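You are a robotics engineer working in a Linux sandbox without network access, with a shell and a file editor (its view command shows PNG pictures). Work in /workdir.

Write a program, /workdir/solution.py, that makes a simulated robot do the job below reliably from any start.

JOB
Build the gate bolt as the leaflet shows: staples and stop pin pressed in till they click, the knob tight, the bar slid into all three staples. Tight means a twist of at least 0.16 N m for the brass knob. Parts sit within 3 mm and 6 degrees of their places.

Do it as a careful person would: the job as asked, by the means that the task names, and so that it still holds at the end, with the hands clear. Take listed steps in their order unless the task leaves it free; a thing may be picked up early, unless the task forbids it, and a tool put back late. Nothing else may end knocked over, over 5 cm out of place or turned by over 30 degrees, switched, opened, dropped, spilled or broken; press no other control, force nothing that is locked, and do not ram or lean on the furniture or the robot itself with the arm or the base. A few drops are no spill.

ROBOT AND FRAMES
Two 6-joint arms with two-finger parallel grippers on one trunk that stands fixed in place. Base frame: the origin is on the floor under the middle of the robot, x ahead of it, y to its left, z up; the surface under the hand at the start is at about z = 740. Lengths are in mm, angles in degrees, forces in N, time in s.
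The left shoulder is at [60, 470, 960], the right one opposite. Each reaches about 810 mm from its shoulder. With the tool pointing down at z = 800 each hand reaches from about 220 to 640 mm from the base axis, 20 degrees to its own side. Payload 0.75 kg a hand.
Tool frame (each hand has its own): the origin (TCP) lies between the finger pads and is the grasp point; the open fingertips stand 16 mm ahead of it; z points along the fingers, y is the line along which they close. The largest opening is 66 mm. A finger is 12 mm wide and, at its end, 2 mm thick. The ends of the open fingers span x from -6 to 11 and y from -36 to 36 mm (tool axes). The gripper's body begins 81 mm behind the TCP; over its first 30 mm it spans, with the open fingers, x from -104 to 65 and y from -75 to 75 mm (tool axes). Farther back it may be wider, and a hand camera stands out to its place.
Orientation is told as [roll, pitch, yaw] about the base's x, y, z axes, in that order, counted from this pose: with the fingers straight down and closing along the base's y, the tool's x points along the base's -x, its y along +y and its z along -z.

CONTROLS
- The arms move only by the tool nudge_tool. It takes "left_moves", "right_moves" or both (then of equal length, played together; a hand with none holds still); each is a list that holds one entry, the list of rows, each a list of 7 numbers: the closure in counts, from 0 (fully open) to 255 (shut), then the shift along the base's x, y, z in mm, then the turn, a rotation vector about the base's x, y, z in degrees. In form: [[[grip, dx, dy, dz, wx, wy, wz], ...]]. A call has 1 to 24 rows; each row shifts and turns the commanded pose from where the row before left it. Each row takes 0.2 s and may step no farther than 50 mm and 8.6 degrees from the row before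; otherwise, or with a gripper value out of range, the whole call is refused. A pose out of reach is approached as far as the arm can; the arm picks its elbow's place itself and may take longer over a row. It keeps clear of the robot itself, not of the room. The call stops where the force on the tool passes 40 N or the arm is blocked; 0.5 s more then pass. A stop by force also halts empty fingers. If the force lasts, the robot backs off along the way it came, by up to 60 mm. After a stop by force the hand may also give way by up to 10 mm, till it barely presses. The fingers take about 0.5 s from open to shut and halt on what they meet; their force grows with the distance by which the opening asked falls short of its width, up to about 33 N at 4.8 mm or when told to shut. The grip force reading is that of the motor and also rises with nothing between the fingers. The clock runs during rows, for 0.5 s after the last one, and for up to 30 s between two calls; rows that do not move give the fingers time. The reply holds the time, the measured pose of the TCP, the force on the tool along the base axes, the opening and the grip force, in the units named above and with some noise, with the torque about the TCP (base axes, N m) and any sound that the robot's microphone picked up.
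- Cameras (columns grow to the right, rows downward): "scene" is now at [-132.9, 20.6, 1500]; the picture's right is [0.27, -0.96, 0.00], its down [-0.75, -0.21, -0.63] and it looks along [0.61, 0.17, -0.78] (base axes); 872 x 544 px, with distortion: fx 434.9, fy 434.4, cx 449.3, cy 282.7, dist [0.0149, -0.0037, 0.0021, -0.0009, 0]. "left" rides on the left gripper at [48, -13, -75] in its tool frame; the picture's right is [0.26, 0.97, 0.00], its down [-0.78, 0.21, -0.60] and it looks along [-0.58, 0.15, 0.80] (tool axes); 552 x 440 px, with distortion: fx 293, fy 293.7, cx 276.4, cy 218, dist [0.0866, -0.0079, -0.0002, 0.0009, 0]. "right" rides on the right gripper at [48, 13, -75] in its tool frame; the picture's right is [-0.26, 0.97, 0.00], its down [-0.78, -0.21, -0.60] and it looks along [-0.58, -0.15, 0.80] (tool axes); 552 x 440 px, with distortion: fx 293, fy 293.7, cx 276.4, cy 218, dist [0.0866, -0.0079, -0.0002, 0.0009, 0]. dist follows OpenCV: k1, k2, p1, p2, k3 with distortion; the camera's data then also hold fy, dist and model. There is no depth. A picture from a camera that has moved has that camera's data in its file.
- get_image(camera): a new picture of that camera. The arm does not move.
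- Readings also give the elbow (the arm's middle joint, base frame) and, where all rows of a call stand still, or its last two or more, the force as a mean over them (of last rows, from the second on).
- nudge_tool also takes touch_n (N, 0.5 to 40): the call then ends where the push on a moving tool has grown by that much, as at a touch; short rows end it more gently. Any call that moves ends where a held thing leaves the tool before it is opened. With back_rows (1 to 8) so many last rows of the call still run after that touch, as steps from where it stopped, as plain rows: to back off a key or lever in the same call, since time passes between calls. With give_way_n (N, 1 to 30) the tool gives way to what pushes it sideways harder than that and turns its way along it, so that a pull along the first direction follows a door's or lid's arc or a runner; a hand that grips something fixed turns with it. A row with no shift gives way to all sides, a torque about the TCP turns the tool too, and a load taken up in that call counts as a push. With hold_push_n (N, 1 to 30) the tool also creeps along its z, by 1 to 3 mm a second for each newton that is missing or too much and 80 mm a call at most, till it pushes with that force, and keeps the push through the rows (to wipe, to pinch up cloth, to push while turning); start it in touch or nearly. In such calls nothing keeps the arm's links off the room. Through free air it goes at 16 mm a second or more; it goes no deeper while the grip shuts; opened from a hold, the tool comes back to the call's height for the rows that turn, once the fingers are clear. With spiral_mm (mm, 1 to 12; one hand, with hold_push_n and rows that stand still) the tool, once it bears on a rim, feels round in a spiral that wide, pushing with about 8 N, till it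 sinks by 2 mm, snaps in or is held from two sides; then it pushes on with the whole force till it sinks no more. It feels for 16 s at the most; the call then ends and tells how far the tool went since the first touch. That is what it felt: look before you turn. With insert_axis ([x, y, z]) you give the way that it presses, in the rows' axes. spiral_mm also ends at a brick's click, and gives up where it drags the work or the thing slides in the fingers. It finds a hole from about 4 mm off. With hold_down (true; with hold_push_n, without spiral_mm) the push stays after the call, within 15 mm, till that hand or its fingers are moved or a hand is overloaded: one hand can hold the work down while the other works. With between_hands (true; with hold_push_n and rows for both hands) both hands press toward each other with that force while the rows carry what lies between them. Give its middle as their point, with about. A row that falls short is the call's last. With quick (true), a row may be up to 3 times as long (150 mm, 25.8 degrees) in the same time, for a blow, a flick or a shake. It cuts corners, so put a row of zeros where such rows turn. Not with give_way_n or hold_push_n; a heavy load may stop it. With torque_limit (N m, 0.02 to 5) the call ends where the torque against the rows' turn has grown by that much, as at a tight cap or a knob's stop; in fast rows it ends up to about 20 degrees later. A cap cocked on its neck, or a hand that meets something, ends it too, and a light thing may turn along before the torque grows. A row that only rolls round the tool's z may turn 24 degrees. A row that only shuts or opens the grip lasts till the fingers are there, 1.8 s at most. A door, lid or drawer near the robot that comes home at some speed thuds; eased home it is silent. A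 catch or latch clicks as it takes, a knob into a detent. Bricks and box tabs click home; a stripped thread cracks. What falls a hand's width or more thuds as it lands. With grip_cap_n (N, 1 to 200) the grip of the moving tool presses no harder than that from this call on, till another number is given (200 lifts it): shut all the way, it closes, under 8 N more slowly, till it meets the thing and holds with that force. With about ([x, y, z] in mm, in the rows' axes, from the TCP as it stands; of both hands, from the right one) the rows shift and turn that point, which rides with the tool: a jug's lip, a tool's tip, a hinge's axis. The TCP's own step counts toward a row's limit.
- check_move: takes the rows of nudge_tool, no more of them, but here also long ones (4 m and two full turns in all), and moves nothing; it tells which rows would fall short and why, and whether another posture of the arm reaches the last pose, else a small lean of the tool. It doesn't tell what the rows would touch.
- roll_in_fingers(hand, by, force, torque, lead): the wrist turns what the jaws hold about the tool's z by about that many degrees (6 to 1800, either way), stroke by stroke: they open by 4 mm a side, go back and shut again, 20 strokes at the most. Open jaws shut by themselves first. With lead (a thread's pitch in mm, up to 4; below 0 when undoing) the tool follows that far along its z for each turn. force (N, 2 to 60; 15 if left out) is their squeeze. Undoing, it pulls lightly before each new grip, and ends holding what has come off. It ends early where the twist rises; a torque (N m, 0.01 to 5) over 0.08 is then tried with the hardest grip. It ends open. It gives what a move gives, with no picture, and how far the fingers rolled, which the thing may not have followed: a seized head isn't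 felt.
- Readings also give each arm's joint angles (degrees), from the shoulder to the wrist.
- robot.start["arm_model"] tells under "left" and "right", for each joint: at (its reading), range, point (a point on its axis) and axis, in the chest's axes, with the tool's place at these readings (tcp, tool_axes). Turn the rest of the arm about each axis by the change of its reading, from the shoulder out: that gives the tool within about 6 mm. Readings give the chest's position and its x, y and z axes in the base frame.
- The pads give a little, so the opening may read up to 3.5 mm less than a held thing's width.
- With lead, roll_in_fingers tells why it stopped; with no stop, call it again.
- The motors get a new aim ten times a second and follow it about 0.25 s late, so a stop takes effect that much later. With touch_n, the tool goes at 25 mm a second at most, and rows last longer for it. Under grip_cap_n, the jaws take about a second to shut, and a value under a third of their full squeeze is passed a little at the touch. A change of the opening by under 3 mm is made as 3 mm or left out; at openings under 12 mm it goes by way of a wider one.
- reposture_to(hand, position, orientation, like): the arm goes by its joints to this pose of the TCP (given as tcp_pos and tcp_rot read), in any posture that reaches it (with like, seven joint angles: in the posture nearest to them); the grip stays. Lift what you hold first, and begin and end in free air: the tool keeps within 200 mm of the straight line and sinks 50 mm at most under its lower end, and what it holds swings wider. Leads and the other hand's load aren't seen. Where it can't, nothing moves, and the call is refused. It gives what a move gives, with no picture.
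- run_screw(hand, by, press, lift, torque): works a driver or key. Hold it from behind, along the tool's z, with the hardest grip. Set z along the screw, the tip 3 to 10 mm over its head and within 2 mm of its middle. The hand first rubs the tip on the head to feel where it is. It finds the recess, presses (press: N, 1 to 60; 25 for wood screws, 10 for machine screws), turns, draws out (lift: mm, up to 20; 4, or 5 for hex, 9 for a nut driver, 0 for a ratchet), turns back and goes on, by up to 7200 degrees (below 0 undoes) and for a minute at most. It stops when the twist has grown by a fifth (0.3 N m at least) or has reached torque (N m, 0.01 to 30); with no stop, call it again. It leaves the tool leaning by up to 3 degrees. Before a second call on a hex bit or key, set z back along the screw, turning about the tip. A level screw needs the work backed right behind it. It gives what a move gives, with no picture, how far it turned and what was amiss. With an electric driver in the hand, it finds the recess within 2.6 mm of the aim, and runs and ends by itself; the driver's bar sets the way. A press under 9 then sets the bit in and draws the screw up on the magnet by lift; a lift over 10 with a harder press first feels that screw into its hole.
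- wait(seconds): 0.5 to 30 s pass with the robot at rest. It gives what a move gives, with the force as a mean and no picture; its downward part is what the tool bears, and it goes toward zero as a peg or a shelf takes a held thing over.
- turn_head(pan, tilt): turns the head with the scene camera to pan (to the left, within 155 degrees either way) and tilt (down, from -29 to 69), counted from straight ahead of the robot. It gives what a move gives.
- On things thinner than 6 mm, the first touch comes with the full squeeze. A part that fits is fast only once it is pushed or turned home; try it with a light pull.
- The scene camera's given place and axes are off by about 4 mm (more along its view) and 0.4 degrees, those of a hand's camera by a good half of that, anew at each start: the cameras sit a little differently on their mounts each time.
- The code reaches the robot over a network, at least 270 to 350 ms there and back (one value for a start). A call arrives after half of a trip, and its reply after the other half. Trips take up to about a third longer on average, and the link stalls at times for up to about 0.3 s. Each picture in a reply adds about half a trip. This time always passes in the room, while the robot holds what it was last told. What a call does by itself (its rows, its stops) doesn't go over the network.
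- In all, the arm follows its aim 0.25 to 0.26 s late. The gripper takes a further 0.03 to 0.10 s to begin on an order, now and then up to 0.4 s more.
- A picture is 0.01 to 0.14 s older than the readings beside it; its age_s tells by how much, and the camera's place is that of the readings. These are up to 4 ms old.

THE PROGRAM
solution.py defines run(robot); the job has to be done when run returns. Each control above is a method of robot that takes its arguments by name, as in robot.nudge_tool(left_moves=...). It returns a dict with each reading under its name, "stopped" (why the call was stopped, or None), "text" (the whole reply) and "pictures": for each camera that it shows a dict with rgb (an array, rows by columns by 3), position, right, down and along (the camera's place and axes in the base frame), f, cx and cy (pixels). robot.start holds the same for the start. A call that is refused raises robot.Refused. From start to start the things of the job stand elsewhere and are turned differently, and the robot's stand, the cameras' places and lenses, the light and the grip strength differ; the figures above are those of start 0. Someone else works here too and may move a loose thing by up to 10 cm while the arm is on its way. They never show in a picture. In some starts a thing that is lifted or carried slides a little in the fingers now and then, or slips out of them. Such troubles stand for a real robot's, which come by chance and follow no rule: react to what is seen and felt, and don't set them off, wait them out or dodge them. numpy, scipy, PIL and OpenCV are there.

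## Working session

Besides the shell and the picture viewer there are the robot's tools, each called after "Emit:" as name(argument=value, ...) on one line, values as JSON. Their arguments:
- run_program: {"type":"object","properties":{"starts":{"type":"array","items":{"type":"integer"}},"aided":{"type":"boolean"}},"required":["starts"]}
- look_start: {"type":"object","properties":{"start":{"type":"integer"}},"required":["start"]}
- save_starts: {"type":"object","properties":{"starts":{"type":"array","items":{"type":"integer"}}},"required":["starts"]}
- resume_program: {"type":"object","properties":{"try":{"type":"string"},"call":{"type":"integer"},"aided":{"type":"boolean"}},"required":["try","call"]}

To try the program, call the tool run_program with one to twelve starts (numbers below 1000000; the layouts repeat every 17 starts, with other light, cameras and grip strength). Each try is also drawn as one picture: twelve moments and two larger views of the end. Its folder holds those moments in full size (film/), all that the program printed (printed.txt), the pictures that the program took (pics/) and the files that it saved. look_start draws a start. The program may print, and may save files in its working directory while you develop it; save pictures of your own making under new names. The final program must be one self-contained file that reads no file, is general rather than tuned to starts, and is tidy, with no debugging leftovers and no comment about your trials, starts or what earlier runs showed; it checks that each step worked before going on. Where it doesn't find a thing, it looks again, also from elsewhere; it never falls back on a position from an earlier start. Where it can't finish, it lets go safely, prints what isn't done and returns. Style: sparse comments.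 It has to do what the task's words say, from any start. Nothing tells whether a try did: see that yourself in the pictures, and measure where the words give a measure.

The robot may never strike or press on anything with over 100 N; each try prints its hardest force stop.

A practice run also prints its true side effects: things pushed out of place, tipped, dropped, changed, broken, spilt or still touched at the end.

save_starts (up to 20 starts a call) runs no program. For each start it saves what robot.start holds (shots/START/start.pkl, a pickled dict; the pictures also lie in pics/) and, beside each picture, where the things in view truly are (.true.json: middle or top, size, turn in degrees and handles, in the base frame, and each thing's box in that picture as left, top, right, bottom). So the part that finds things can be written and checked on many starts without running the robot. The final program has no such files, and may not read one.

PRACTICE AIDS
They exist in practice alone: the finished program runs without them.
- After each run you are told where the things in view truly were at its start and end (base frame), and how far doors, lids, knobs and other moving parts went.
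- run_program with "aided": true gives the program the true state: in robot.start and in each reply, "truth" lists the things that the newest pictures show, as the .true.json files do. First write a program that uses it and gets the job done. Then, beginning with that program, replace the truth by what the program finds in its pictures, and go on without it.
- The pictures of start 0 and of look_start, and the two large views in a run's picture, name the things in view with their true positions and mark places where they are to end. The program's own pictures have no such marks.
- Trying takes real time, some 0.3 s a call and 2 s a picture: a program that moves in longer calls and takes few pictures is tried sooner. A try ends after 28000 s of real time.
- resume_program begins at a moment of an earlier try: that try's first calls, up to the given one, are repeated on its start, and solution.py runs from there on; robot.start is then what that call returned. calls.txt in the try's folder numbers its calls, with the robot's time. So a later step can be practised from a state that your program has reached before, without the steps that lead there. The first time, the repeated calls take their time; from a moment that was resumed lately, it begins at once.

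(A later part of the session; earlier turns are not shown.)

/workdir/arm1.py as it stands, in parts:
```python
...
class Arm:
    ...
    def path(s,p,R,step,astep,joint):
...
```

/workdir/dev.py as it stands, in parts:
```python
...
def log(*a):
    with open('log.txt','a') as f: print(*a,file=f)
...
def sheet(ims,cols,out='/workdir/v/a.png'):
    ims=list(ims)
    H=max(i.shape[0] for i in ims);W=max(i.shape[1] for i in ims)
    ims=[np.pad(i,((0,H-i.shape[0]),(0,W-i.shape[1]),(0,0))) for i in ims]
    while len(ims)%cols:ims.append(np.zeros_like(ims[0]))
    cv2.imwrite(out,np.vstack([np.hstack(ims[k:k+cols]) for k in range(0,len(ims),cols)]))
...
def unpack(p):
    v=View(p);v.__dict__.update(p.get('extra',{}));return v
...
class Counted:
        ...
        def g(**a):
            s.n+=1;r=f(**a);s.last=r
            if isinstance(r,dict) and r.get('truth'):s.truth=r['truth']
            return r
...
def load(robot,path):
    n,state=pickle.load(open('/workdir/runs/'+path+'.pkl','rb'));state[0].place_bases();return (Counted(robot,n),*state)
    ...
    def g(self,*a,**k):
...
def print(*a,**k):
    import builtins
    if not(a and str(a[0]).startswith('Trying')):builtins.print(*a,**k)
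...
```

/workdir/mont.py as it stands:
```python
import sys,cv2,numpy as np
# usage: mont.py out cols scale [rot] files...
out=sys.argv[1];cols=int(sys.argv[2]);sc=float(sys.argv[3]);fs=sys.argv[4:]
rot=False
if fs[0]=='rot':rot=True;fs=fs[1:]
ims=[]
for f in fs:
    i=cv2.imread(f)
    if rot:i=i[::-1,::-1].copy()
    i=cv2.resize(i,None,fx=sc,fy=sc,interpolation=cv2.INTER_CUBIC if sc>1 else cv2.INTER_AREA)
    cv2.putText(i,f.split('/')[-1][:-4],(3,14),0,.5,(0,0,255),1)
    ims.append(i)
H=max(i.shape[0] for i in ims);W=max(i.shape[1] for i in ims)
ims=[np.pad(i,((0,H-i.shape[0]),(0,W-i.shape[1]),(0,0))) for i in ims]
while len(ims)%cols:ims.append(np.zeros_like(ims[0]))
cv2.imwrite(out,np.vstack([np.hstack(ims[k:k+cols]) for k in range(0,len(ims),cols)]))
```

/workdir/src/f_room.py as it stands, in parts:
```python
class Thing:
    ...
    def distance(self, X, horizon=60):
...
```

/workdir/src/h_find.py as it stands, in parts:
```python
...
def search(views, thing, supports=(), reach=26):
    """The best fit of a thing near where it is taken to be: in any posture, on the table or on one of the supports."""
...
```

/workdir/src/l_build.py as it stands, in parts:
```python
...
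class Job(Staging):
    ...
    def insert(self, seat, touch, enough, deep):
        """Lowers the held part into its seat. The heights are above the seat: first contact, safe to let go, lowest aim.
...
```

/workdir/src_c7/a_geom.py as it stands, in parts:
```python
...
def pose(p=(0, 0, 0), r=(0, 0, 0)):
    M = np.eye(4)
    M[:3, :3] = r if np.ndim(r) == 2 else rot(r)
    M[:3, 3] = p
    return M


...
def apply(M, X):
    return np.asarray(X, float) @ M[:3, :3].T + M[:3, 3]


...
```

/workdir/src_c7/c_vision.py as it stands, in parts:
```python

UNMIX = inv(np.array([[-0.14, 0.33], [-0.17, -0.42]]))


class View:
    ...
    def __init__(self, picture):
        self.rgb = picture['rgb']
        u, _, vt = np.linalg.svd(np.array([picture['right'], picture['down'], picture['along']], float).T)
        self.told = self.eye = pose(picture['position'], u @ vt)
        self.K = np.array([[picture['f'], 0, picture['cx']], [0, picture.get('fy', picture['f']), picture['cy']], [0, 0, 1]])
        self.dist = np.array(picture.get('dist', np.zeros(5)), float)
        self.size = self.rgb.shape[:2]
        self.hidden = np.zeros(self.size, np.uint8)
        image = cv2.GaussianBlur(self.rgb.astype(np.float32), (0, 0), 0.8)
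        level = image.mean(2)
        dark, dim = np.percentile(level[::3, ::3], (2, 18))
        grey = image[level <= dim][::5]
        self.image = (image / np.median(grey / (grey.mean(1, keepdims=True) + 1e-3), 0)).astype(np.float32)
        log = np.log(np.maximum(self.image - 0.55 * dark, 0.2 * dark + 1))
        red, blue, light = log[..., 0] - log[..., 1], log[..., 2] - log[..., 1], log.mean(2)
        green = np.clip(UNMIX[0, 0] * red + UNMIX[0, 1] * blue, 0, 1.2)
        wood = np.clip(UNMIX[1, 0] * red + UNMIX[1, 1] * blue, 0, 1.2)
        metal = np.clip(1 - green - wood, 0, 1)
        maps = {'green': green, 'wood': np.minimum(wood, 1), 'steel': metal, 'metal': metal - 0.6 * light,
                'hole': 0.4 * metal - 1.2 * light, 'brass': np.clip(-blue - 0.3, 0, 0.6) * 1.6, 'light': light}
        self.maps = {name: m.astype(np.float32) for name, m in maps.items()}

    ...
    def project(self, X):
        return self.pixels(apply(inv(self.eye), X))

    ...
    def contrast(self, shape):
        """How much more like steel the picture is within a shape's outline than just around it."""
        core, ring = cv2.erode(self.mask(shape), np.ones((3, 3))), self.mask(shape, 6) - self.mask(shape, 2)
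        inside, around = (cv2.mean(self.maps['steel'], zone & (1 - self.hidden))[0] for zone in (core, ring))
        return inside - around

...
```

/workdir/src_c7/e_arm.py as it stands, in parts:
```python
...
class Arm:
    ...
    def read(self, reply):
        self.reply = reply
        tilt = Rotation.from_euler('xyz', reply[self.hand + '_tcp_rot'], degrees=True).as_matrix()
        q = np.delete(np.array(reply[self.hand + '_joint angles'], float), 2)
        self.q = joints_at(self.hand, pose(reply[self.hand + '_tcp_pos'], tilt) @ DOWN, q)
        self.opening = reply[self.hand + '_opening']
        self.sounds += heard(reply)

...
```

Emit:
run_program(starts=[1,2,5,6,8,9,11,12], aided=true)

```text
start 1: the program ran to its end; ended at 2239 s after 1074 calls; force stops 0; side effects: none; picture: runs/040_start1/film.png
truly, at the start (base frame, mm): oak show board middle [617.0, 76.0, 758.0], turned 93.0 degrees; back plate middle [386.0, 53.0, 742.0], turned -88.0 degrees; keeper plate middle [338.0, 427.0, 752.0], turned 43.0 degrees; slide bar middle [601.0, 393.0, 746.0], turned 49.0 degrees; guide staple middle [394.0, -456.0, 747.0], turned -49.0 degrees; guide staple middle [475.0, -156.0, 747.0], turned 56.0 degrees; guide staple middle [481.0, -55.0, 747.0], turned 140.0 degrees; brass knob middle [312.0, -34.0, 753.0], turned -157.0 degrees; stop pin middle [321.0, -304.0, 748.0], turned 81.0 degrees; staple rack middle [370.0, -230.0, 752.0], turned -90.0 degrees; plate rest middle [398.0, 364.0, 747.0], turned -110.0 degrees
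truly, at the end (base frame, mm): oak show board middle [529.0, 261.0, 758.0], turned 57.0 degrees; back plate middle [524.0, 252.0, 770.0], turned -123.0 degrees; keeper plate middle [585.0, 347.0, 770.0], turned -123.0 degrees; slide bar middle [540.0, 278.0, 779.0], turned 57.0 degrees; guide staple middle [584.0, 347.0, 774.0], turned -123.0 degrees; guide staple middle [548.0, 290.0, 774.0], turned -123.0 degrees; guide staple middle [500.0, 215.0, 774.0], turned -122.0 degrees; brass knob middle [531.0, 263.0, 797.0], turned -91.0 degrees; stop pin middle [462.0, 156.0, 771.0], turned -151.0 degrees; plate rest middle [398.0, 364.0, 747.0], turned -110.0 degrees; staple rack middle [370.0, -230.0, 752.0], turned -90.0 degrees
BUILT

start 2: the program ran to its end; ended at 2197 s after 971 calls; force stops 0; side effects: none; picture: runs/040_start2/film.png
truly, at the start (base frame, mm): oak show board middle [556.0, -43.0, 758.0], turned -104.0 degrees; back plate middle [608.0, 263.0, 742.0], turned -127.0 degrees; keeper plate middle [461.0, 340.0, 756.0], turned 52.0 degrees; slide bar middle [367.0, 10.0, 746.0], turned -49.0 degrees; guide staple middle [619.0, -275.0, 747.0], turned 34.0 degrees; guide staple middle [373.0, -108.0, 747.0], turned -127.0 degrees; guide staple middle [302.0, -325.0, 747.0], turned 12.0 degrees; brass knob middle [316.0, -144.0, 753.0], turned 93.0 degrees; stop pin middle [576.0, -272.0, 748.0], turned -49.0 degrees; staple rack middle [370.0, -280.0, 752.0], turned -90.0 degrees; plate rest middle [381.0, 267.0, 747.0], turned -105.0 degrees
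truly, at the end (base frame, mm): oak show board middle [522.0, 245.0, 758.0], turned -105.0 degrees; back plate middle [525.0, 255.0, 770.0], turned -105.0 degrees; keeper plate middle [496.0, 146.0, 770.0], turned 75.0 degrees; slide bar middle [517.0, 227.0, 779.0], turned -105.0 degrees; guide staple middle [496.0, 147.0, 774.0], turned 76.0 degrees; guide staple middle [536.0, 299.0, 774.0], turned 75.0 degrees; guide staple middle [513.0, 211.0, 774.0], turned 75.0 degrees; brass knob middle [521.0, 244.0, 797.0], turned 51.0 degrees; stop pin middle [554.0, 366.0, 771.0], turned 102.0 degrees; staple rack middle [370.0, -280.0, 752.0], turned -90.0 degrees; plate rest middle [381.0, 267.0, 747.0], turned -105.0 degrees
BUILT

start 5: the program ran to its end; ended at 1379 s after 563 calls; force stops 0; side effects: none; picture: runs/040_start5/film.png
truly, at the start (base frame, mm): oak show board middle [561.0, 76.0, 758.0], turned -93.0 degrees; back plate middle [429.0, 516.0, 756.0], turned -12.0 degrees; keeper plate middle [331.0, 182.0, 742.0], turned -77.0 degrees; slide bar middle [439.0, 348.0, 756.0], turned 97.0 degrees; guide staple middle [328.0, 82.0, 747.0], turned 113.0 degrees; guide staple middle [445.0, 92.0, 747.0], turned 44.0 degrees; guide staple middle [552.0, -176.0, 747.0], turned -156.0 degrees; brass knob middle [304.0, -191.0, 753.0], turned -82.0 degrees; stop pin middle [435.0, -180.0, 748.0], turned 162.0 degrees; staple rack middle [370.0, -180.0, 752.0], turned -90.0 degrees
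truly, at the end (base frame, mm): oak show board middle [561.0, 76.0, 758.0], turned -93.0 degrees; back plate middle [429.0, 516.0, 756.0], turned -12.0 degrees; keeper plate middle [331.0, 182.0, 742.0], turned -77.0 degrees; slide bar middle [439.0, 348.0, 756.0], turned 97.0 degrees; guide staple middle [328.0, 82.0, 747.0], turned 113.0 degrees; guide staple middle [445.0, 92.0, 747.0], turned 44.0 degrees; guide staple middle [552.0, -176.0, 747.0], turned -156.0 degrees; brass knob middle [304.0, -191.0, 753.0], turned -82.0 degrees; stop pin middle [435.0, -180.0, 748.0], turned 162.0 degrees; plate rest middle [432.0, 418.0, 747.0], turned -83.0 degrees
GAVE UP find the parts it went wrong too often

start 6: the program ran to its end; ended at 1531 s after 612 calls; force stops 0; side effects: none; picture: runs/040_start6/film.png
truly, at the start (base frame, mm): oak show board middle [547.0, -26.0, 758.0], turned 81.0 degrees; back plate middle [443.0, 372.0, 756.0], turned -45.0 degrees; keeper plate middle [417.0, 17.0, 742.0], turned 99.0 degrees; slide bar middle [365.0, 220.0, 746.0], turned 155.0 degrees; guide staple middle [312.0, 82.0, 747.0], turned -98.0 degrees; guide staple middle [386.0, 115.0, 747.0], turned -127.0 degrees; guide staple middle [414.0, -51.0, 747.0], turned -103.0 degrees; brass knob middle [305.0, 46.0, 753.0], turned -88.0 degrees; stop pin middle [353.0, -128.0, 748.0], turned 142.0 degrees; staple rack middle [307.0, -128.0, 752.0], turned -90.0 degrees; plate rest middle [478.0, 377.0, 747.0], turned -65.0 degrees
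truly, at the end (base frame, mm): oak show board middle [547.0, -26.0, 758.0], turned 81.0 degrees; back plate middle [443.0, 372.0, 756.0], turned -45.0 degrees; keeper plate middle [417.0, 17.0, 742.0], turned 99.0 degrees; slide bar middle [365.0, 220.0, 746.0], turned 155.0 degrees; guide staple middle [312.0, 82.0, 747.0], turned -98.0 degrees; guide staple middle [386.0, 115.0, 747.0], turned -127.0 degrees; guide staple middle [414.0, -51.0, 747.0], turned -103.0 degrees; brass knob middle [305.0, 46.0, 753.0], turned -88.0 degrees; stop pin middle [353.0, -128.0, 748.0], turned 142.0 degrees; plate rest middle [478.0, 377.0, 747.0], turned -65.0 degrees
GAVE UP find the parts it went wrong too often

start 8: the program ran to its end; ended at 1869 s after 817 calls; force stops 0; side effects: none; picture: runs/040_start8/film.png
truly, at the start (base frame, mm): oak show board middle [529.0, 125.0, 758.0], turned 155.0 degrees; back plate middle [476.0, 468.0, 751.0], turned -167.0 degrees; keeper plate middle [467.0, 346.0, 752.0], turned 116.0 degrees; slide bar middle [299.0, 296.0, 746.0], turned -82.0 degrees; guide staple middle [310.0, 105.0, 747.0], turned -126.0 degrees; guide staple middle [533.0, -219.0, 747.0], turned 143.0 degrees; guide staple middle [523.0, -126.0, 747.0], turned 77.0 degrees; brass knob middle [321.0, -362.0, 753.0], turned -5.0 degrees; stop pin middle [504.0, -25.0, 748.0], turned 86.0 degrees; plate rest middle [380.0, 389.0, 747.0], turned -81.0 degrees; staple rack middle [370.0, -180.0, 752.0], turned -90.0 degrees
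truly, at the end (base frame, mm): oak show board middle [445.0, 180.0, 758.0], turned -139.0 degrees; back plate middle [452.0, 186.0, 770.0], turned -139.0 degrees; keeper plate middle [368.0, 113.0, 770.0], turned -139.0 degrees; slide bar middle [429.0, 166.0, 779.0], turned -139.0 degrees; guide staple middle [486.0, 216.0, 774.0], turned -139.0 degrees; guide staple middle [368.0, 113.0, 774.0], turned 41.0 degrees; guide staple middle [418.0, 157.0, 774.0], turned -139.0 degrees; brass knob middle [443.0, 178.0, 797.0], turned 46.0 degrees; stop pin middle [539.0, 262.0, 771.0], turned 53.0 degrees; plate rest middle [380.0, 389.0, 747.0], turned -81.0 degrees; staple rack middle [370.0, -180.0, 752.0], turned -90.0 degrees
BUILT

start 9: the program ran to its end; ended at 3008 s after 1429 calls; force stops 0; side effects: none; picture: runs/040_start9/film.png
truly, at the start (base frame, mm): oak show board middle [546.0, 180.0, 758.0], turned -101.0 degrees; back plate middle [515.0, 557.0, 756.0], turned 31.0 degrees; keeper plate middle [403.0, 259.0, 742.0], turned 103.0 degrees; slide bar middle [467.0, 371.0, 749.0], turned -4.0 degrees; guide staple middle [317.0, -200.0, 747.0], turned 2.0 degrees; guide staple middle [315.0, 146.0, 747.0], turned 152.0 degrees; guide staple middle [410.0, 146.0, 747.0], turned -149.0 degrees; brass knob middle [384.0, -266.0, 753.0], turned 119.0 degrees; stop pin middle [462.0, -213.0, 748.0], turned -77.0 degrees; staple rack middle [370.0, -80.0, 752.0], turned -90.0 degrees; plate rest middle [460.0, 500.0, 747.0], turned -93.0 degrees
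truly, at the end (base frame, mm): oak show board middle [520.0, 214.0, 758.0], turned -95.0 degrees; back plate middle [521.0, 224.0, 770.0], turned -95.0 degrees; keeper plate middle [511.0, 112.0, 770.0], turned -95.0 degrees; slide bar middle [283.0, 263.0, 749.0], turned -90.0 degrees; guide staple middle [511.0, 112.0, 774.0], turned 84.0 degrees; guide staple middle [525.0, 268.0, 774.0], turned 85.0 degrees; guide staple middle [517.0, 179.0, 774.0], turned 85.0 degrees; brass knob middle [384.0, -266.0, 753.0], turned 119.0 degrees; stop pin middle [462.0, -213.0, 748.0], turned -77.0 degrees; plate rest middle [460.0, 500.0, 747.0], turned -93.0 degrees
GAVE UP start the bar it went wrong too often

start 11: the program ran to its end; ended at 2632 s after 1198 calls; force stops 0; side effects: none; picture: runs/040_start11/film.png
truly, at the start (base frame, mm): oak show board middle [499.0, 173.0, 758.0], turned -174.0 degrees; back plate middle [313.0, 386.0, 756.0], turned 90.0 degrees; keeper plate middle [575.0, 420.0, 742.0], turned 122.0 degrees; slide bar middle [544.0, 295.0, 746.0], turned -11.0 degrees; guide staple middle [296.0, -182.0, 747.0], turned -157.0 degrees; guide staple middle [316.0, 46.0, 747.0], turned 113.0 degrees; guide staple middle [551.0, 35.0, 747.0], turned 47.0 degrees; brass knob middle [428.0, -216.0, 753.0], turned -139.0 degrees; stop pin middle [303.0, -93.0, 748.0], turned -118.0 degrees; staple rack middle [370.0, -180.0, 752.0], turned -90.0 degrees; plate rest middle [370.0, 390.0, 747.0], turned -92.0 degrees
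truly, at the end (base frame, mm): oak show board middle [425.0, 132.0, 758.0], turned -146.0 degrees; back plate middle [433.0, 137.0, 770.0], turned -146.0 degrees; keeper plate middle [340.0, 75.0, 770.0], turned 34.0 degrees; slide bar middle [408.0, 120.0, 779.0], turned -147.0 degrees; guide staple middle [340.0, 75.0, 774.0], turned 35.0 degrees; guide staple middle [471.0, 162.0, 774.0], turned -147.0 degrees; guide staple middle [396.0, 112.0, 774.0], turned -146.0 degrees; brass knob middle [423.0, 130.0, 797.0], turned 63.0 degrees; stop pin middle [405.0, -17.0, 748.0], turned 90.0 degrees; plate rest middle [370.0, 390.0, 747.0], turned -92.0 degrees; staple rack middle [370.0, -180.0, 752.0], turned -90.0 degrees
GAVE UP press the stop pin in something is in the way of the fingers

start 12: the program ran to its end; ended at 1808 s after 818 calls; force stops 0; side effects: none; picture: runs/040_start12/film.png
truly, at the start (base frame, mm): oak show board middle [559.0, 133.0, 758.0], turned 79.0 degrees; back plate middle [410.0, 581.0, 756.0], turned -171.0 degrees; keeper plate middle [356.0, 268.0, 742.0], turned -4.0 degrees; slide bar middle [530.0, 403.0, 746.0], turned -101.0 degrees; guide staple middle [348.0, 109.0, 747.0], turned -176.0 degrees; guide staple middle [386.0, -277.0, 747.0], turned -37.0 degrees; guide staple middle [325.0, -108.0, 747.0], turned -84.0 degrees; brass knob middle [302.0, -51.0, 753.0], turned 60.0 degrees; stop pin middle [450.0, -75.0, 748.0], turned 16.0 degrees; staple rack middle [370.0, -80.0, 752.0], turned -90.0 degrees
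truly, at the end (base frame, mm): oak show board middle [522.0, 265.0, 758.0], turned 65.0 degrees; back plate middle [518.0, 257.0, 770.0], turned -115.0 degrees; keeper plate middle [565.0, 358.0, 770.0], turned -115.0 degrees; slide bar middle [531.0, 285.0, 779.0], turned 65.0 degrees; guide staple middle [499.0, 216.0, 774.0], turned 66.0 degrees; guide staple middle [565.0, 358.0, 774.0], turned -116.0 degrees; guide staple middle [537.0, 297.0, 774.0], turned 66.0 degrees; brass knob middle [523.0, 268.0, 797.0], turned -123.0 degrees; stop pin middle [469.0, 152.0, 771.0], turned -161.0 degrees; plate rest middle [358.0, 495.0, 747.0], turned -91.0 degrees
BUILT
```

```bash
cd /workdir; for s in 1 2 5 6 8 9 11 12; do echo "== $s"; grep -E 'TROUBLE|\*\*\*|FINAL' runs/040_start$s/log.txt | grep -v "snap'\] None" | cut -c1-200; grep '^#####' runs/040_start$s/log.txt | tail -1; done
```

```text
== 1
      *** 168 [] stopped in row 6 (left hand): the held thing left the tool; the commanded pose is now the measured one
TROUBLE 168 lay_the_back_plate_on_its_pegs the left arm was stopped: stopped in row 6 (left hand): the held thing left the tool; the commanded pose is now the measured one
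FINAL [('back plate', [-10.3, -0.7, 2.0], 0), ('keeper plate', [102.6, -0.1, 2.0], 0), ('bar', [20.2, 0.0, 11.0], 0), ('staple', [102.1, 0.7, 6.0], 0), ('staple', [34.7, -0.1, 6.0], 0), ('staple', [-5
##### press_the_stop_pin_in 943 t 2003.2 real 919 cpu 58
== 2
TROUBLE 17 find_the_board the left camera does not see the board as expected
      *** 861 [] stopped in row 19 (left hand): the torque grew by the amount asked; the commanded pose is now the measured one
FINAL [('back plate', [-10.4, 0.3, 2.0], 0), ('keeper plate', [102.4, 0.5, 2.0], 0), ('bar', [18.7, -0.2, 11.0], 0), ('staple', [101.4, 0.3, 6.0], 0), ('staple', [-55.8, -0.5, 6.0], 0), ('staple', [35
##### press_the_stop_pin_in 876 t 2004.5 real 884 cpu 67
== 5
TROUBLE 141 find_the_parts the staple is nowhere to be seen
FINAL [('back plate', [-432.5, -154.8, -12.0], 0), ('keeper plate', [-93.8, -235.2, -26.0], 0), ('bar', [-265.2, -136.1, -12.0], 41), ('staple', [6.2, -233.0, -21.0], 90), ('staple', [-9.9, -116.7, -2
##### find_the_parts 50 t 74.7 real 58 cpu 9
== 6
TROUBLE 149 find_the_parts the pin is nowhere to be seen
FINAL [('back plate', [376.8, 165.0, -12.0], 0), ('keeper plate', [22.1, 135.1, -26.0], 0), ('bar', [214.5, 218.2, -22.0], 0), ('staple', [69.9, 249.0, -21.0], 90), ('staple', [114.1, 181.1, -21.0], 9
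##### find_the_parts 48 t 78.8 real 61 cpu 9
== 8
TROUBLE 199 lay_the_keeper_plate_on_its_pegs the keeper plate has moved
      *** 681 [] stopped in row 19 (left hand): the torque grew by the amount asked; the commanded pose is now the measured one
FINAL [('back plate', [-9.2, 0.1, 2.0], 0), ('keeper plate', [102.1, 0.0, 2.0], 0), ('bar', [21.3, 0.1, 11.0], 0), ('staple', [-54.6, -0.3, 6.0], 0), ('staple', [102.1, 0.0, 6.0], 0), ('staple', [35.5
##### press_the_stop_pin_in 722 t 1685.4 real 751 cpu 56
== 9
TROUBLE 638 start_the_bar there is no good grip on the bar
TROUBLE 759 start_the_bar the bar has moved
TROUBLE 965 start_the_bar there is no good grip on the bar
TROUBLE 1173 start_the_bar there is no good grip on the bar
TROUBLE 1382 start_the_bar there is no good grip on the bar
TROUBLE 1423 start_the_bar the bar has moved
FINAL [('back plate', [-10.0, 0.1, 2.0], 0), ('keeper plate', [102.4, -0.1, 2.0], 0), ('bar', [-28.2, -240.4, -19.0], 90), ('staple', [102.4, -0.1, 6.0], 0), ('staple', [-54.2, 0.3, 6.0], 0), ('staple
##### start_the_bar 438 t 954.2 real 401 cpu 46
== 11
TROUBLE 248 press_staple_1_in the staple has slid in the fingers
      *** 441 [] stopped in row 6 (left hand): the held thing left the tool; the commanded pose is now the measured one
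TROUBLE 441 press_staple_3_in the left arm was stopped: stopped in row 6 (left hand): the held thing left the tool; the commanded pose is now the measured one
      *** 569 ['heard: pop'] None
      *** 649 ['heard: pop'] None
      *** 765 [] stopped in row 9 (right hand): the held thing left the tool; the commanded pose is now the measured one
TROUBLE 765 set_the_knob the right arm was stopped: stopped in row 9 (right hand): the held thing left the tool; the commanded pose is now the measured one
TROUBLE 1090 press_the_stop_pin_in something is in the way of the fingers
TROUBLE 1114 press_the_stop_pin_in something is in the way of the fingers
TROUBLE 1140 press_the_stop_pin_in something is in the way of the fingers
TROUBLE 1166 press_the_stop_pin_in something is in the way of the fingers
TROUBLE 1191 press_the_stop_pin_in something is in the way of the fingers
FINAL [('back plate', [-9.4, 0.3, 2.0], 0), ('keeper plate', [102.3, -0.3, 2.0], 0), ('bar', [20.8, 0.4, 11.0], 0), ('staple', [102.3, -0.3, 6.0], 0), ('staple', [-54.9, 0.9, 6.0], 0), ('staple', [35.
##### press_the_stop_pin_in 1042 t 2281.1 real 1008 cpu 77
== 12
FINAL [('back plate', [-8.9, 0.2, 2.0], 0), ('keeper plate', [102.5, 0.3, 2.0], 0), ('bar', [21.9, 0.3, 11.0], 0), ('staple', [-54.1, 0.1, 6.0], 0), ('staple', [102.5, 0.3, 6.0], 0), ('staple', [35.3,
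##### press_the_stop_pin_in 722 t 1618.0 real 735 cpu 53
```

```bash
cd /workdir && W=170 ./L 040_start5 'open_to|travel|send' | sed -n '/find_the_parts/,/TROUBLE/p' | head -70; W=170 ./L 040_start6 'open_to|travel|send' | sed -n '/find_the_parts/,/TROUBLE/p' | head -70
```

```text
##### find_the_parts 50 t 74.7 real 58 cpu 9
=== ck find_the_parts 50
50 > seek
  52-56 examine pin[ 437 -178 748] => pin[ 436 -178 748] 
      fit[5]x18 s=0.34 n=147 d= [ 0.7 1. -0.1 0. -0. -16.8]
      fit[2]x18 s=0.79 n=93 d= [0.2 0.2 0.1 0. 0. 2.2]
  56-60 examine staple[ 541 -178 747] => staple[ 553 -173 747] 
      fit[5]x18 s=0.68 n=196 d= [-1.8 0.3 0.2 -0.1 0. 8.9]
      fit[2]x18 s=0.38 n=89 d= [ 0.9 -1.4 -0.1 -0. -0. 18.9]
  62-66 examine staple[328 84 747] 
      fit[5]x18 s=0.72 n=203 d= [-0.3 -0.5 0.2 -0.1 -0. -7. ]
      fit[2]x18 s=0.46 n=96 d= [-0.3 -1.9 -0.1 -0. -0. 1.7]
  66-70 examine staple[446 94 747] 
      fit[5]x18 s=0.63 n=200 d= [-0.8 0.5 -0. -0. 0. -0.7]
      fit[2]x18 s=0.42 n=95 d= [ 1.5 0. 0.3 -0. -0. -7.3]
  77-81 examine staple[456 70 747] 
      fit[5]x18 s=0.67 n=199 d= [-1.9 -1.7 -0.5 -0. -0. -0.1]
      fit[2]x18 s=0.41 n=93 d= [ 0.2 -1.3 0.1 0. -0. -7.6]
50-141 seek => !! the staple is nowhere to be seen cpu11.0
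TROUBLE 141 find_the_parts the staple is nowhere to be seen
##### find_the_parts 48 t 78.8 real 61 cpu 9
=== ck find_the_parts 48
48 > seek
  50-56 examine staple[417 -45 747] => staple[417 -44 747] 
      fit[5]x18 s=0.72 n=210 d= [-0.1 0.5 0.3 0. 0. 2.7]
      fit[2]x18 s=0.42 n=93 d= [ 1.3 -3.8 -0.4 -0. -0. 27.1]
  56-61 examine pin[ 357 -123 748] cpu1.9
      fit[9]x35 s=0.98 n=399 d= [-0.3 0.2 -0.1 0. 0. 0. ]
      fit[5]x35 s=0.29 n=151 d= [ 0.7 1.9 -1.4 -3.7 -10.5 6.8]
      fit[2]x35 s=0.43 n=97 d= [ -0.6 -0.1 1.8 -2. -2.6 -15.3]
  61-65 examine staple[ 369 -115 747] => staple[ 354 -124 756] 
      fit[9]x35 s=0.98 n=243 d= [ 0. -0. 0.2 -0. 0. -0. ]
      fit[5]x35 s=0.46 n=156 d= [-0.3 -2.9 -1.1 4.9 5.2 -9. ]
      fit[2]x35 s=0.40 n=97 d= [ 1. 0.2 4. 1.4 -3. -5.2]
  67-71 examine staple[388 122 747] => staple[386 121 747] 
      fit[5]x18 s=0.72 n=204 d= [-1.6 -1. 0.3 0. -0.1 8.8]
      fit[2]x18 s=0.34 n=95 d= [ 0.7 3.5 -0.3 -0. 0. -12.6]
  71-75 examine staple[312 86 747] => staple[313 87 747] 
      fit[5]x18 s=0.62 n=181 d= [ 1.4 1.1 -0.2 -0. 0. -0.7]
      fit[2]x18 s=0.37 n=91 d= [-0.5 1.9 -0.4 -0. -0. 19. ]
  75-80 examine pin[481 -57 748] 
      fit[16]x35 s=0.96 n=318 d= [-0.6 -0.7 -0.1 0. 0. -0. ]
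      fit[5]x35 s=0.21 n=158 d= [ 1.9 -0.3 0.6 3.9 9.6 0.7]
      fit[2]x35 s=0.22 n=98 d= [ -2. 3.8 3.1 -6.5 -1. -11.1]
48-149 seek => !! the pin is nowhere to be seen cpu14.1
TROUBLE 149 find_the_parts the pin is nowhere to be seen
```

```bash
cd /workdir && python3 mont.py v/a.png 3 0.62 runs/040_start5/f0066_examine*.jpg runs/040_start5/f0070_examine0.jpg runs/040_start6/f0061_examine*.jpg runs/040_start6/f0065_examine0.jpg
```

```text
(no output)
```

View /workdir/v/a.png

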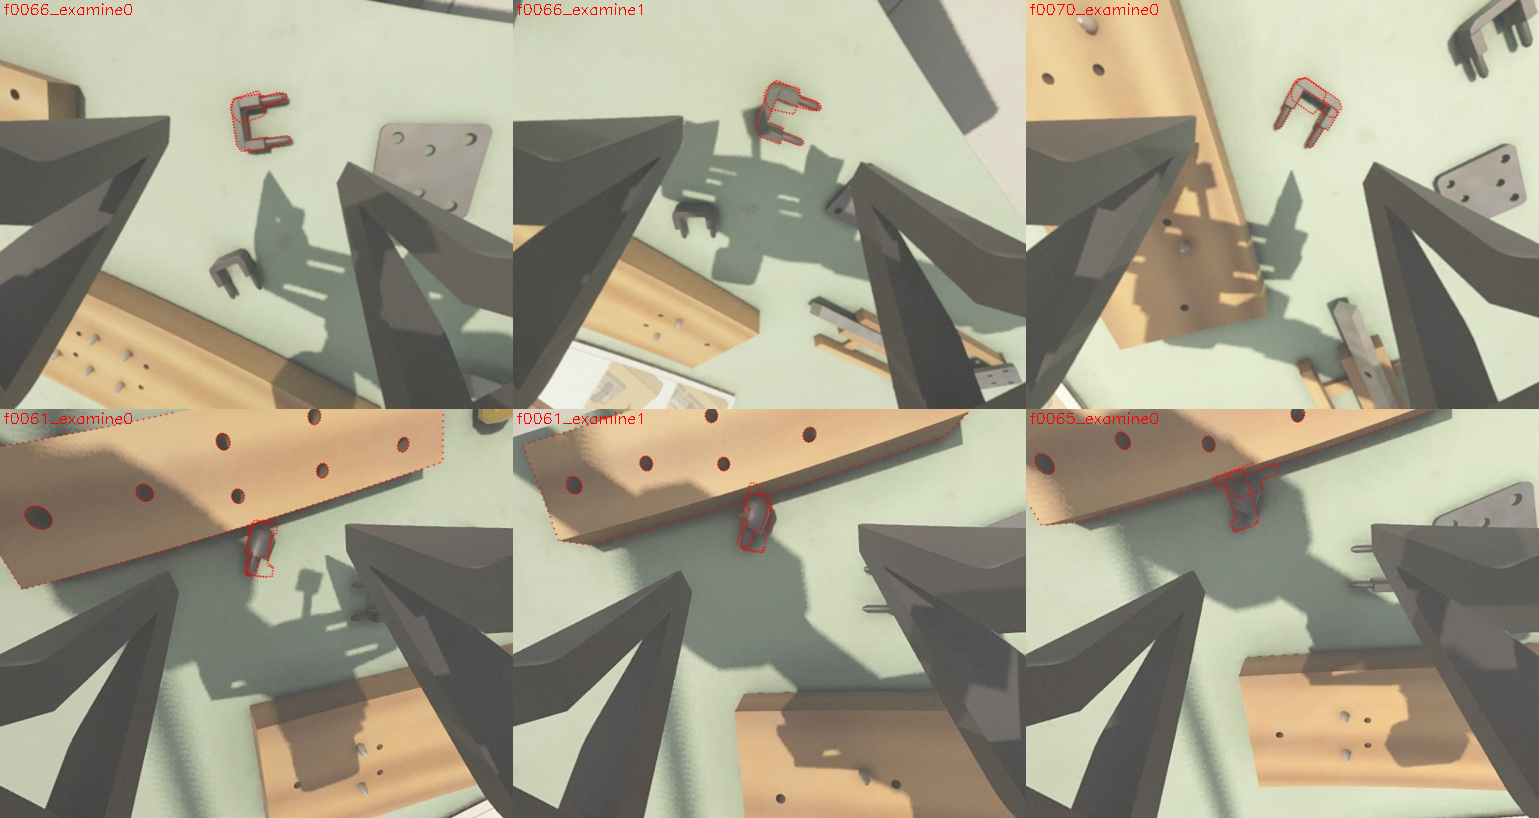

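```bash
cd /workdir && cat > /tmp/m1.py <<'E'
import sys;sys.path.insert(0,'/workdir')
from dev import *
ims=[]
for f in ['040_start5/v0066_examine','040_start6/v0061_examine','040_start6/v0065_examine','040_start6/v0080_examine']:
    d=pickle.load(open('/workdir/runs/'+f+'.pkl','rb'));vs,sh,gs,P=d[-1]
    for p in vs:
        v=unpack(p);uv=v.project(P[:3,3][None])[0]
        col=[]
        for m in (v.rgb[:,:,::-1],(v.maps['steel']*255).astype(np.uint8),(v.maps['green']*200).astype(np.uint8),np.clip((v.maps['metal']+3.3)*130,0,255).astype(np.uint8)):
            if m.ndim==2:m=cv2.cvtColor(m,cv2.COLOR_GRAY2BGR)
            col.append(cv2.resize(cv2.getRectSubPix(np.ascontiguousarray(m),(100,100),tuple(map(float,uv))),(190,190),interpolation=cv2.INTER_CUBIC))
        ims.append(np.vstack(col))
sheet(ims,8)
E
python3 /tmp/m1.py
```

```text
(no output)
```

View /workdir/v/a.png

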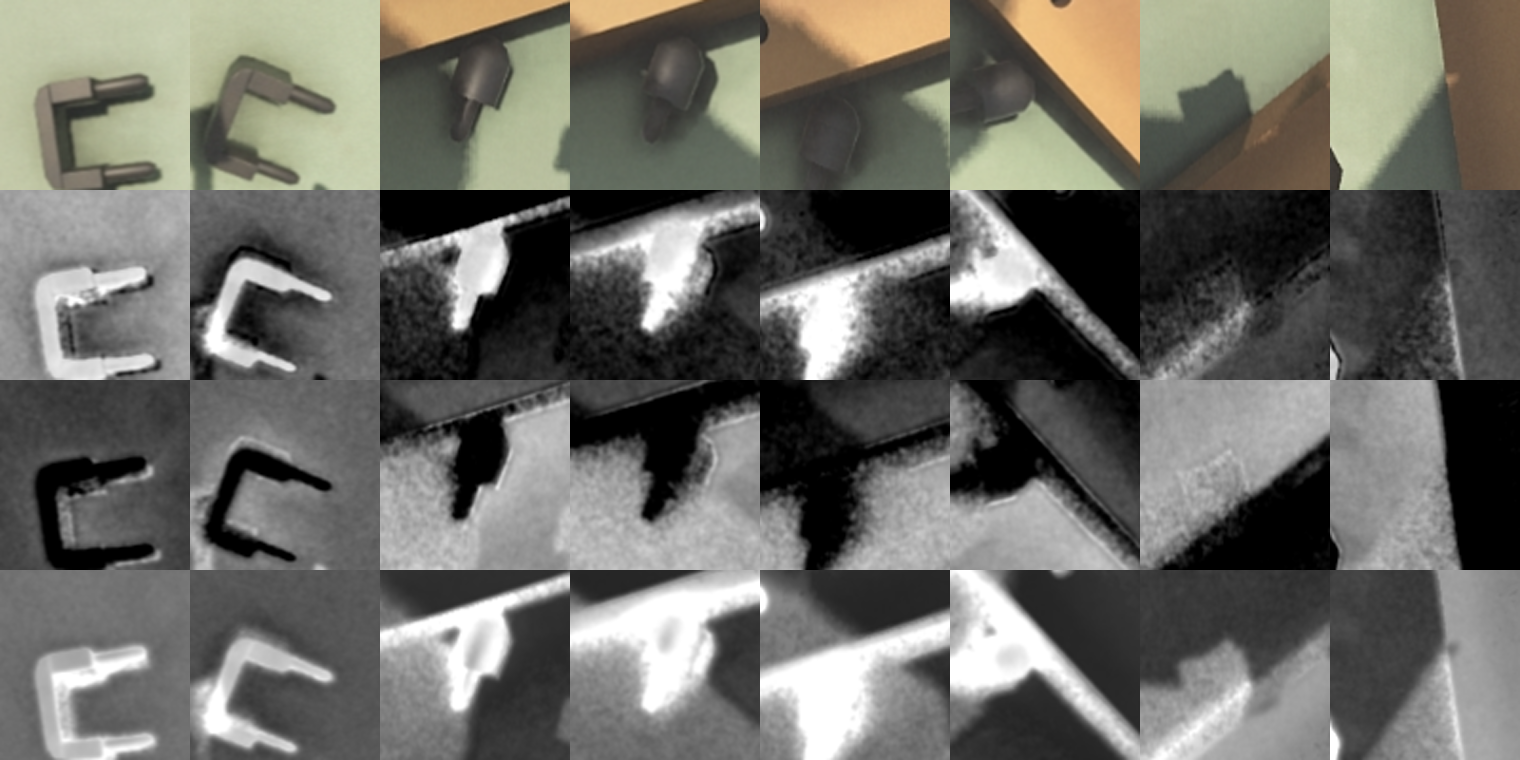

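```bash
cd /workdir && cat > /tmp/m2.py <<'E'
import sys;sys.path.insert(0,'/workdir')
from dev import *
for run in sorted(glob.glob('runs/040_start*')+glob.glob('runs/038_start*')):
    out={}
    for f in sorted(glob.glob(run+'/v*_examine.pkl'))[:14]:
        for p in pickle.load(open(f,'rb'))[-1][0]:
            v=unpack(p);im=v.image;dark=np.percentile(im.mean(2)[::3,::3],2)
            lg=np.log(np.maximum(im-.55*dark,.2*dark+1))[::3,::3];red=lg[...,0]-lg[...,1];blue=lg[...,2]-lg[...,1];l=lg.mean(2)
            m=(red<-.03)&(blue<-.03)&(l>np.percentile(l,2)+1.2);w=(red>.12)&(blue<-.25)
            out.setdefault(v.camera,[]).append([np.median(red[m]),np.median(blue[m]),m.mean(),np.median(red[w]) if w.any() else .3,np.median(blue[w]) if w.any() else -.4,dark])
    for c,o in out.items():print(run[5:],c,len(o),np.median(o,0),np.std(o,0)[:2],np.min(o,0)[2].round(2))
E
python3 /tmp/m2.py
```

```text
038_start10 right 4 [-0.11 -0.11  0.65  0.26 -0.36 30.27] [0.01 0.01] 0.61
038_start10 left 24 [-0.13 -0.1   0.37  0.26 -0.32 53.47] [0.01 0.01] 0.28
038_start3 right 6 [-0.07 -0.21  0.37  0.28 -0.42 46.26] [0.01 0.02] 0.35
038_start3 left 22 [-0.06 -0.21  0.36  0.31 -0.41 50.74] [0.01 0.01] 0.18
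038_start4 right 12 [-0.13 -0.15  0.61  0.27 -0.35 57.4 ] [0.01 0.01] 0.45
038_start4 left 16 [-0.15 -0.15  0.43  0.27 -0.37 48.53] [0.01 0.01] 0.32
038_start6 left 26 [-0.07 -0.13  0.44  0.28 -0.38 48.62] [0.01 0.01] 0.26
038_start6 right 2 [-0.09 -0.17  0.26  0.25 -0.36 46.24] [0. 0.] 0.2
040_start1 right 12 [-0.05 -0.1   0.45  0.24 -0.34 52.7 ] [0.01 0.01] 0.18
040_start1 left 16 [-0.08 -0.08  0.41  0.26 -0.34 44.98] [0.01 0.01] 0.25
040_start11 left 26 [-0.07 -0.17  0.38  0.28 -0.37 42.15] [0.01 0.02] 0.11
040_start11 right 2 [-0.07 -0.2   0.27  0.28 -0.39 48.42] [0. 0.] 0.24
040_start12 right 8 [-0.11 -0.08  0.45  0.24 -0.32 50.26] [0.01 0.01] 0.1
040_start12 left 20 [-0.09 -0.08  0.4   0.26 -0.31 46.15] [0.01 0.01] 0.25
040_start2 right 14 [-0.16 -0.09  0.53  0.22 -0.32 50.28] [0.01 0.01] 0.29
040_start2 left 14 [-0.14 -0.1   0.43  0.24 -0.32 57.38] [0.01 0.01] 0.33
040_start5 right 4 [-0.04 -0.1   0.45  0.29 -0.37 53.58] [0.   0.01] 0.35
040_start5 left 24 [-0.06 -0.08  0.43  0.24 -0.37 51.55] [0.01 0.01] 0.3
040_start6 left 12 [-0.07 -0.14  0.37  0.26 -0.39 48.47] [0.01 0.02] 0.29
040_start6 right 16 [-0.08 -0.15  0.34  0.26 -0.38 52.63] [0.01 0.02] 0.22
040_start8 right 8 [-0.07 -0.12  0.54  0.27 -0.37 48.27] [0.01 0.01] 0.43
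040_start8 left 20 [-0.08 -0.12  0.37  0.25 -0.34 50.41] [0.01 0.01] 0.2
040_start9 right 6 [-0.13 -0.13  0.47  0.26 -0.35 47.96] [0.01 0.01] 0.45
040_start9 left 22 [-0.12 -0.12  0.39  0.28 -0.32 52.99] [0.01 0.01] 0.17
```

```bash
cd /workdir && ls -t /tmp/*.py | head -20; cat /tmp/det.py; ls data; python3 -c "
import pickle;d=pickle.load(open('data/scene_5.pkl','rb'));print(type(d),[type(x) for x in d] if not isinstance(d,dict) else d.keys())"
```

```text
/tmp/m2.py
/tmp/m1.py
/tmp/a.py
/tmp/sim.py
/tmp/t2.py
/tmp/t.py
/tmp/maps.py
/tmp/ds.py
/tmp/det.py
/tmp/p.py
import sys;sys.path.insert(0,'/workdir')
from dev import *
ims=[]
for s in map(int,sys.argv[1:]) if sys.argv[1:] else range(17,34):
    p,T=pickle.load(open(f'/workdir/data/scene_{s}.pkl','rb'));v0=unpack(p);t0=time.time()
    T=[t for t in map(from_truth,T) if t]
    v,leaf=table_and_leaflet(v0);line=f'{s} leaf {leaf.pose[:2,3].round()} {heading(leaf.pose[:,0]):.0f} {leaf.hi[0,1]-leaf.lo[0,1]:.0f}|'
    im=draw(v,leaf.shape[:1] and [(leaf.shape[0][0],'metal')],2,M=leaf.pose);mid,half=np.array([470,50,TABLE]),(220,680)
    err=lambda th:min([norm((t.centre-th.centre)[:2]) for t in T if t.name==th.name]+[999])
    for name in('board','rack','rest','back plate','bar','keeper plate','knob'):
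        sc,M=spot(v,KINDS[name],mid,half);th=KINDS[name].at(M);e=err(th)
        line+=f' {name[:4]} {sc:.2f} e{e:.0f}'+('!!' if 20<e<999 else '')
        im=draw(v0,th.shape,2,im,M=th.pose)
        if name=='rest':rest=th
        else:v=v.without(placed(th.shape,th.pose),4)
    v=v.without(placed(rest.shape,rest.pose),2)
    for g in specks(v,mid,half)[:6]:
        c=next(iter(g.values()))[1].centre;t=min(T,key=lambda t:norm(t.centre-c))
        line+=f" {t.name[:2] if norm(t.centre-c)<25 else '--'}:{g.get('staple',[0])[0]:.2f}/{g.get('pin',[0])[0]:.2f}"
    print(line);ims.append(im[150:900])
sheet(ims[:4],2)
scene_17.pkl
scene_18.pkl
scene_19.pkl
scene_20.pkl
scene_21.pkl
scene_22.pkl
scene_23.pkl
scene_24.pkl
scene_25.pkl
scene_26.pkl
scene_27.pkl
scene_28.pkl
scene_29.pkl
scene_30.pkl
scene_31.pkl
scene_32.pkl
scene_33.pklTraceback (most recent call last):
  File "<string>", line 2, in <module>
    import pickle;d=pickle.load(open('data/scene_5.pkl','rb'));print(type(d),[type(x) for x in d] if not isinstance(d,dict) else d.keys())
                                ~~~~^^^^^^^^^^^^^^^^^^^^^^^^^
FileNotFoundError: [Errno 2] No such file or directory: 'data/scene_5.pkl'
```

```bash
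cd /workdir && cat > /tmp/cases.py <<'E'
import sys;sys.path.insert(0,'/workdir')
from dev import *
import re
cases=[]
for run in sorted(glob.glob('runs/03[6-9]_start*')+glob.glob('runs/04*_start*')):
    if not os.path.exists(run+'/log.txt'):continue
    s=int(run.split('start')[1]);T=[t for t in map(from_truth,pickle.load(open(f'data/scene_{17+s%17}.pkl','rb'))[1]) if t]
    txt=open(run+'/log.txt').read()
    if '##### find_the_parts' not in txt:continue
    part=txt.split('##### find_the_parts')[1].split('#####')[0].split('TROUBLE')[0]
    for m in re.finditer(r'\d+-(\d+) examine (pin|staple)\[([^\]]*)\]',part):
        f=f'{run}/v{int(m[1]):04d}_examine.pkl'
        if not os.path.exists(f):continue
        c=np.array(m[3].split(),float);t=min((t for t in T if t.name in SMALL),key=lambda t:norm(t.centre-c))
        vs=pickle.load(open(f,'rb'))[-1][0]
        cases.append(dict(f=f,c=c,true=(t.name,t.centre) if norm(t.centre-c)<26 else None,views=vs,wood=[(t.name,t.pose) for t in T if t.name in WOOD]))
pickle.dump(cases,open('/tmp/cases.pkl','wb'));print(len(cases),sum(c['true'] is None for c in cases))
E
python3 /tmp/cases.py
cat > /tmp/ev.py <<'E'
import sys;sys.path.insert(0,'/workdir')
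from dev import *
from multiprocessing import Pool
def do(c):
    vs=[unpack(p) for p in c['views']];g=KINDS['staple'].at(pose((*c['c'][:2],TABLE))@KINDS['staple'].lying)
    sup=[KINDS[n].at(P) for n,P in c['wood']];sup=[t for t in sup if t.distance(apply(g.pose,g.skin))<15];o={}
    for n in SMALL:
        k=KINDS[n];f=search(vs,k.at(pose((*c['c'][:2],TABLE))@k.lying),sup);t=k.at(f.pose)
        o[n]=(f.score,f.count,np.mean([v.contrast(t.solid) for v in vs]),norm(t.centre-c['true'][1]) if c['true'] else 0)
    return c['f'][5:],c['true'] and c['true'][0],o,len(sup)
if __name__=='__main__':
    R=Pool(2).map(do,pickle.load(open('/tmp/cases.pkl','rb')));pickle.dump(R,open('/tmp/R.pkl','wb'))
    for lab in('staple','pin',None):
        for n in SMALL:
            A=np.array([o[n] for f,l,o,s in R if l==lab]);print(lab,'as',n,len(A),'score',np.sort(A[:,0])[[0,1,2,len(A)//2,-3,-2,-1]],'contrast',np.sort(A[:,2])[[0,1,2,len(A)//2,-3,-2,-1]])
    for f,l,o,s in R:
        ok=[n for n in SMALL if o[n][0]>SURE[n] and o[n][1]>60 and o[n][2]>.4];got=max(ok,key=lambda n:o[n][0]*o[n][1]**.5,default=None)
        if got!=l:print(f,l,got,s,{n:np.round(o[n],2).tolist() for n in o})
E
python3 /tmp/ev.py
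```

```text
102 44
staple as staple 43 score [0.54 0.54 0.56 0.69 0.81 0.81 0.87] contrast [0.18 0.32 0.37 0.64 0.74 0.75 0.77]
staple as pin 43 score [0.34 0.37 0.37 0.43 0.54 0.55 0.61] contrast [0.2  0.2  0.24 0.45 0.56 0.58 0.64]
pin as staple 15 score [0.26 0.26 0.27 0.32 0.38 0.38 0.4 ] contrast [0.26 0.34 0.36 0.46 0.52 0.53 0.55]
pin as pin 15 score [0.36 0.45 0.65 0.76 0.85 0.85 0.94] contrast [0.4  0.52 0.54 0.67 0.74 0.77 0.84]
None as staple 44 score [0.   0.01 0.1  0.17 0.25 0.32 0.46] contrast [-0.01 -0.01  0.01  0.12  0.21  0.22  0.24]
None as pin 44 score [0.   0.01 0.1  0.16 0.25 0.25 0.26] contrast [-0.    0.02  0.03  0.11  0.19  0.2   0.2 ]
040_start5/v0066_examine.pkl staple None 0 {'staple': [0.72, 204.0, 0.38, 1.46], 'pin': [0.46, 96.0, 0.24, 10.53]}
040_start5/v0070_examine.pkl staple None 0 {'staple': [0.54, 195.0, 0.18, 7.37], 'pin': [0.42, 95.0, 0.2, 8.15]}
040_start5/v0081_examine.pkl staple None 0 {'staple': [0.67, 199.0, 0.37, 2.39], 'pin': [0.41, 93.0, 0.2, 8.63]}
040_start6/v0061_examine.pkl pin None 0 {'staple': [0.26, 207.0, 0.26, 4.39], 'pin': [0.45, 99.0, 0.58, 7.42]}
040_start6/v0065_examine.pkl pin staple 0 {'staple': [0.38, 157.0, 0.46, 10.66], 'pin': [0.36, 94.0, 0.4, 22.2]}
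040_start6/v0071_examine.pkl staple None 0 {'staple': [0.56, 202.0, 0.32, 11.44], 'pin': [0.34, 95.0, 0.32, 13.81]}
```

```bash
cd /workdir && python3 - <<'E'
s=open('src/c_vision.py').read()
s=s.replace("""UNMIX = inv(np.array([[-0.14, 0.33], [-0.17, -0.42]]))
""","""# Hues, as the logarithms of red and of blue over green.
GREEN, OAK = np.array([-0.11, -0.14]), np.array([0.3, -0.39])
""")
s=s.replace("""        red, blue, light = log[..., 0] - log[..., 1], log[..., 2] - log[..., 1], log.mean(2)
        green = np.clip(UNMIX[0, 0] * red + UNMIX[0, 1] * blue, 0, 1.2)
        wood = np.clip(UNMIX[1, 0] * red + UNMIX[1, 1] * blue, 0, 1.2)
""","""        hue, light = log[..., ::2] - log[..., 1:2], log.mean(2)
        cloth = hue[(hue < (-0.02, -0.03)).all(2) & (light > np.log(dark + 1) + 0.4)][::5]
        unmix = inv(np.array([1.15 * np.median(cloth, 0) if len(cloth) > 1500 else GREEN, OAK]))
        green, wood = np.clip(hue @ unmix, 0, 1.2).transpose(2, 0, 1)
""")
s=s.replace("np.clip(-blue - 0.3, 0, 0.6)","np.clip(-hue[..., 1] - 0.3, 0, 0.6)")
open('src/c_vision.py','w').write(s)
E
python3 /tmp/ev.py; python3 /tmp/m1.py
```

```text
staple as staple 43 score [0.6  0.6  0.62 0.72 0.81 0.84 0.88] contrast [0.53 0.54 0.54 0.69 0.82 0.83 0.85]
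staple as pin 43 score [0.37 0.38 0.38 0.45 0.54 0.58 0.63] contrast [0.38 0.38 0.38 0.51 0.6  0.61 0.66]
pin as staple 15 score [0.25 0.27 0.29 0.33 0.39 0.39 0.42] contrast [0.42 0.42 0.44 0.49 0.54 0.54 0.57]
pin as pin 15 score [0.41 0.47 0.65 0.79 0.85 0.85 0.94] contrast [0.4  0.59 0.62 0.73 0.83 0.85 0.86]
None as staple 44 score [0.   0.   0.1  0.17 0.28 0.33 0.46] contrast [-0.02 -0.    0.01  0.14  0.23  0.24  0.26]
None as pin 44 score [0.   0.   0.11 0.17 0.26 0.27 0.29] contrast [-0.02 -0.01  0.03  0.11  0.2   0.21  0.21]
040_start6/v0061_examine.pkl pin None 0 {'staple': [0.33, 157.0, 0.47, 13.55], 'pin': [0.47, 99.0, 0.62, 7.43]}
040_start6/v0065_examine.pkl pin staple 0 {'staple': [0.37, 158.0, 0.49, 10.89], 'pin': [0.41, 95.0, 0.4, 22.04]}
```

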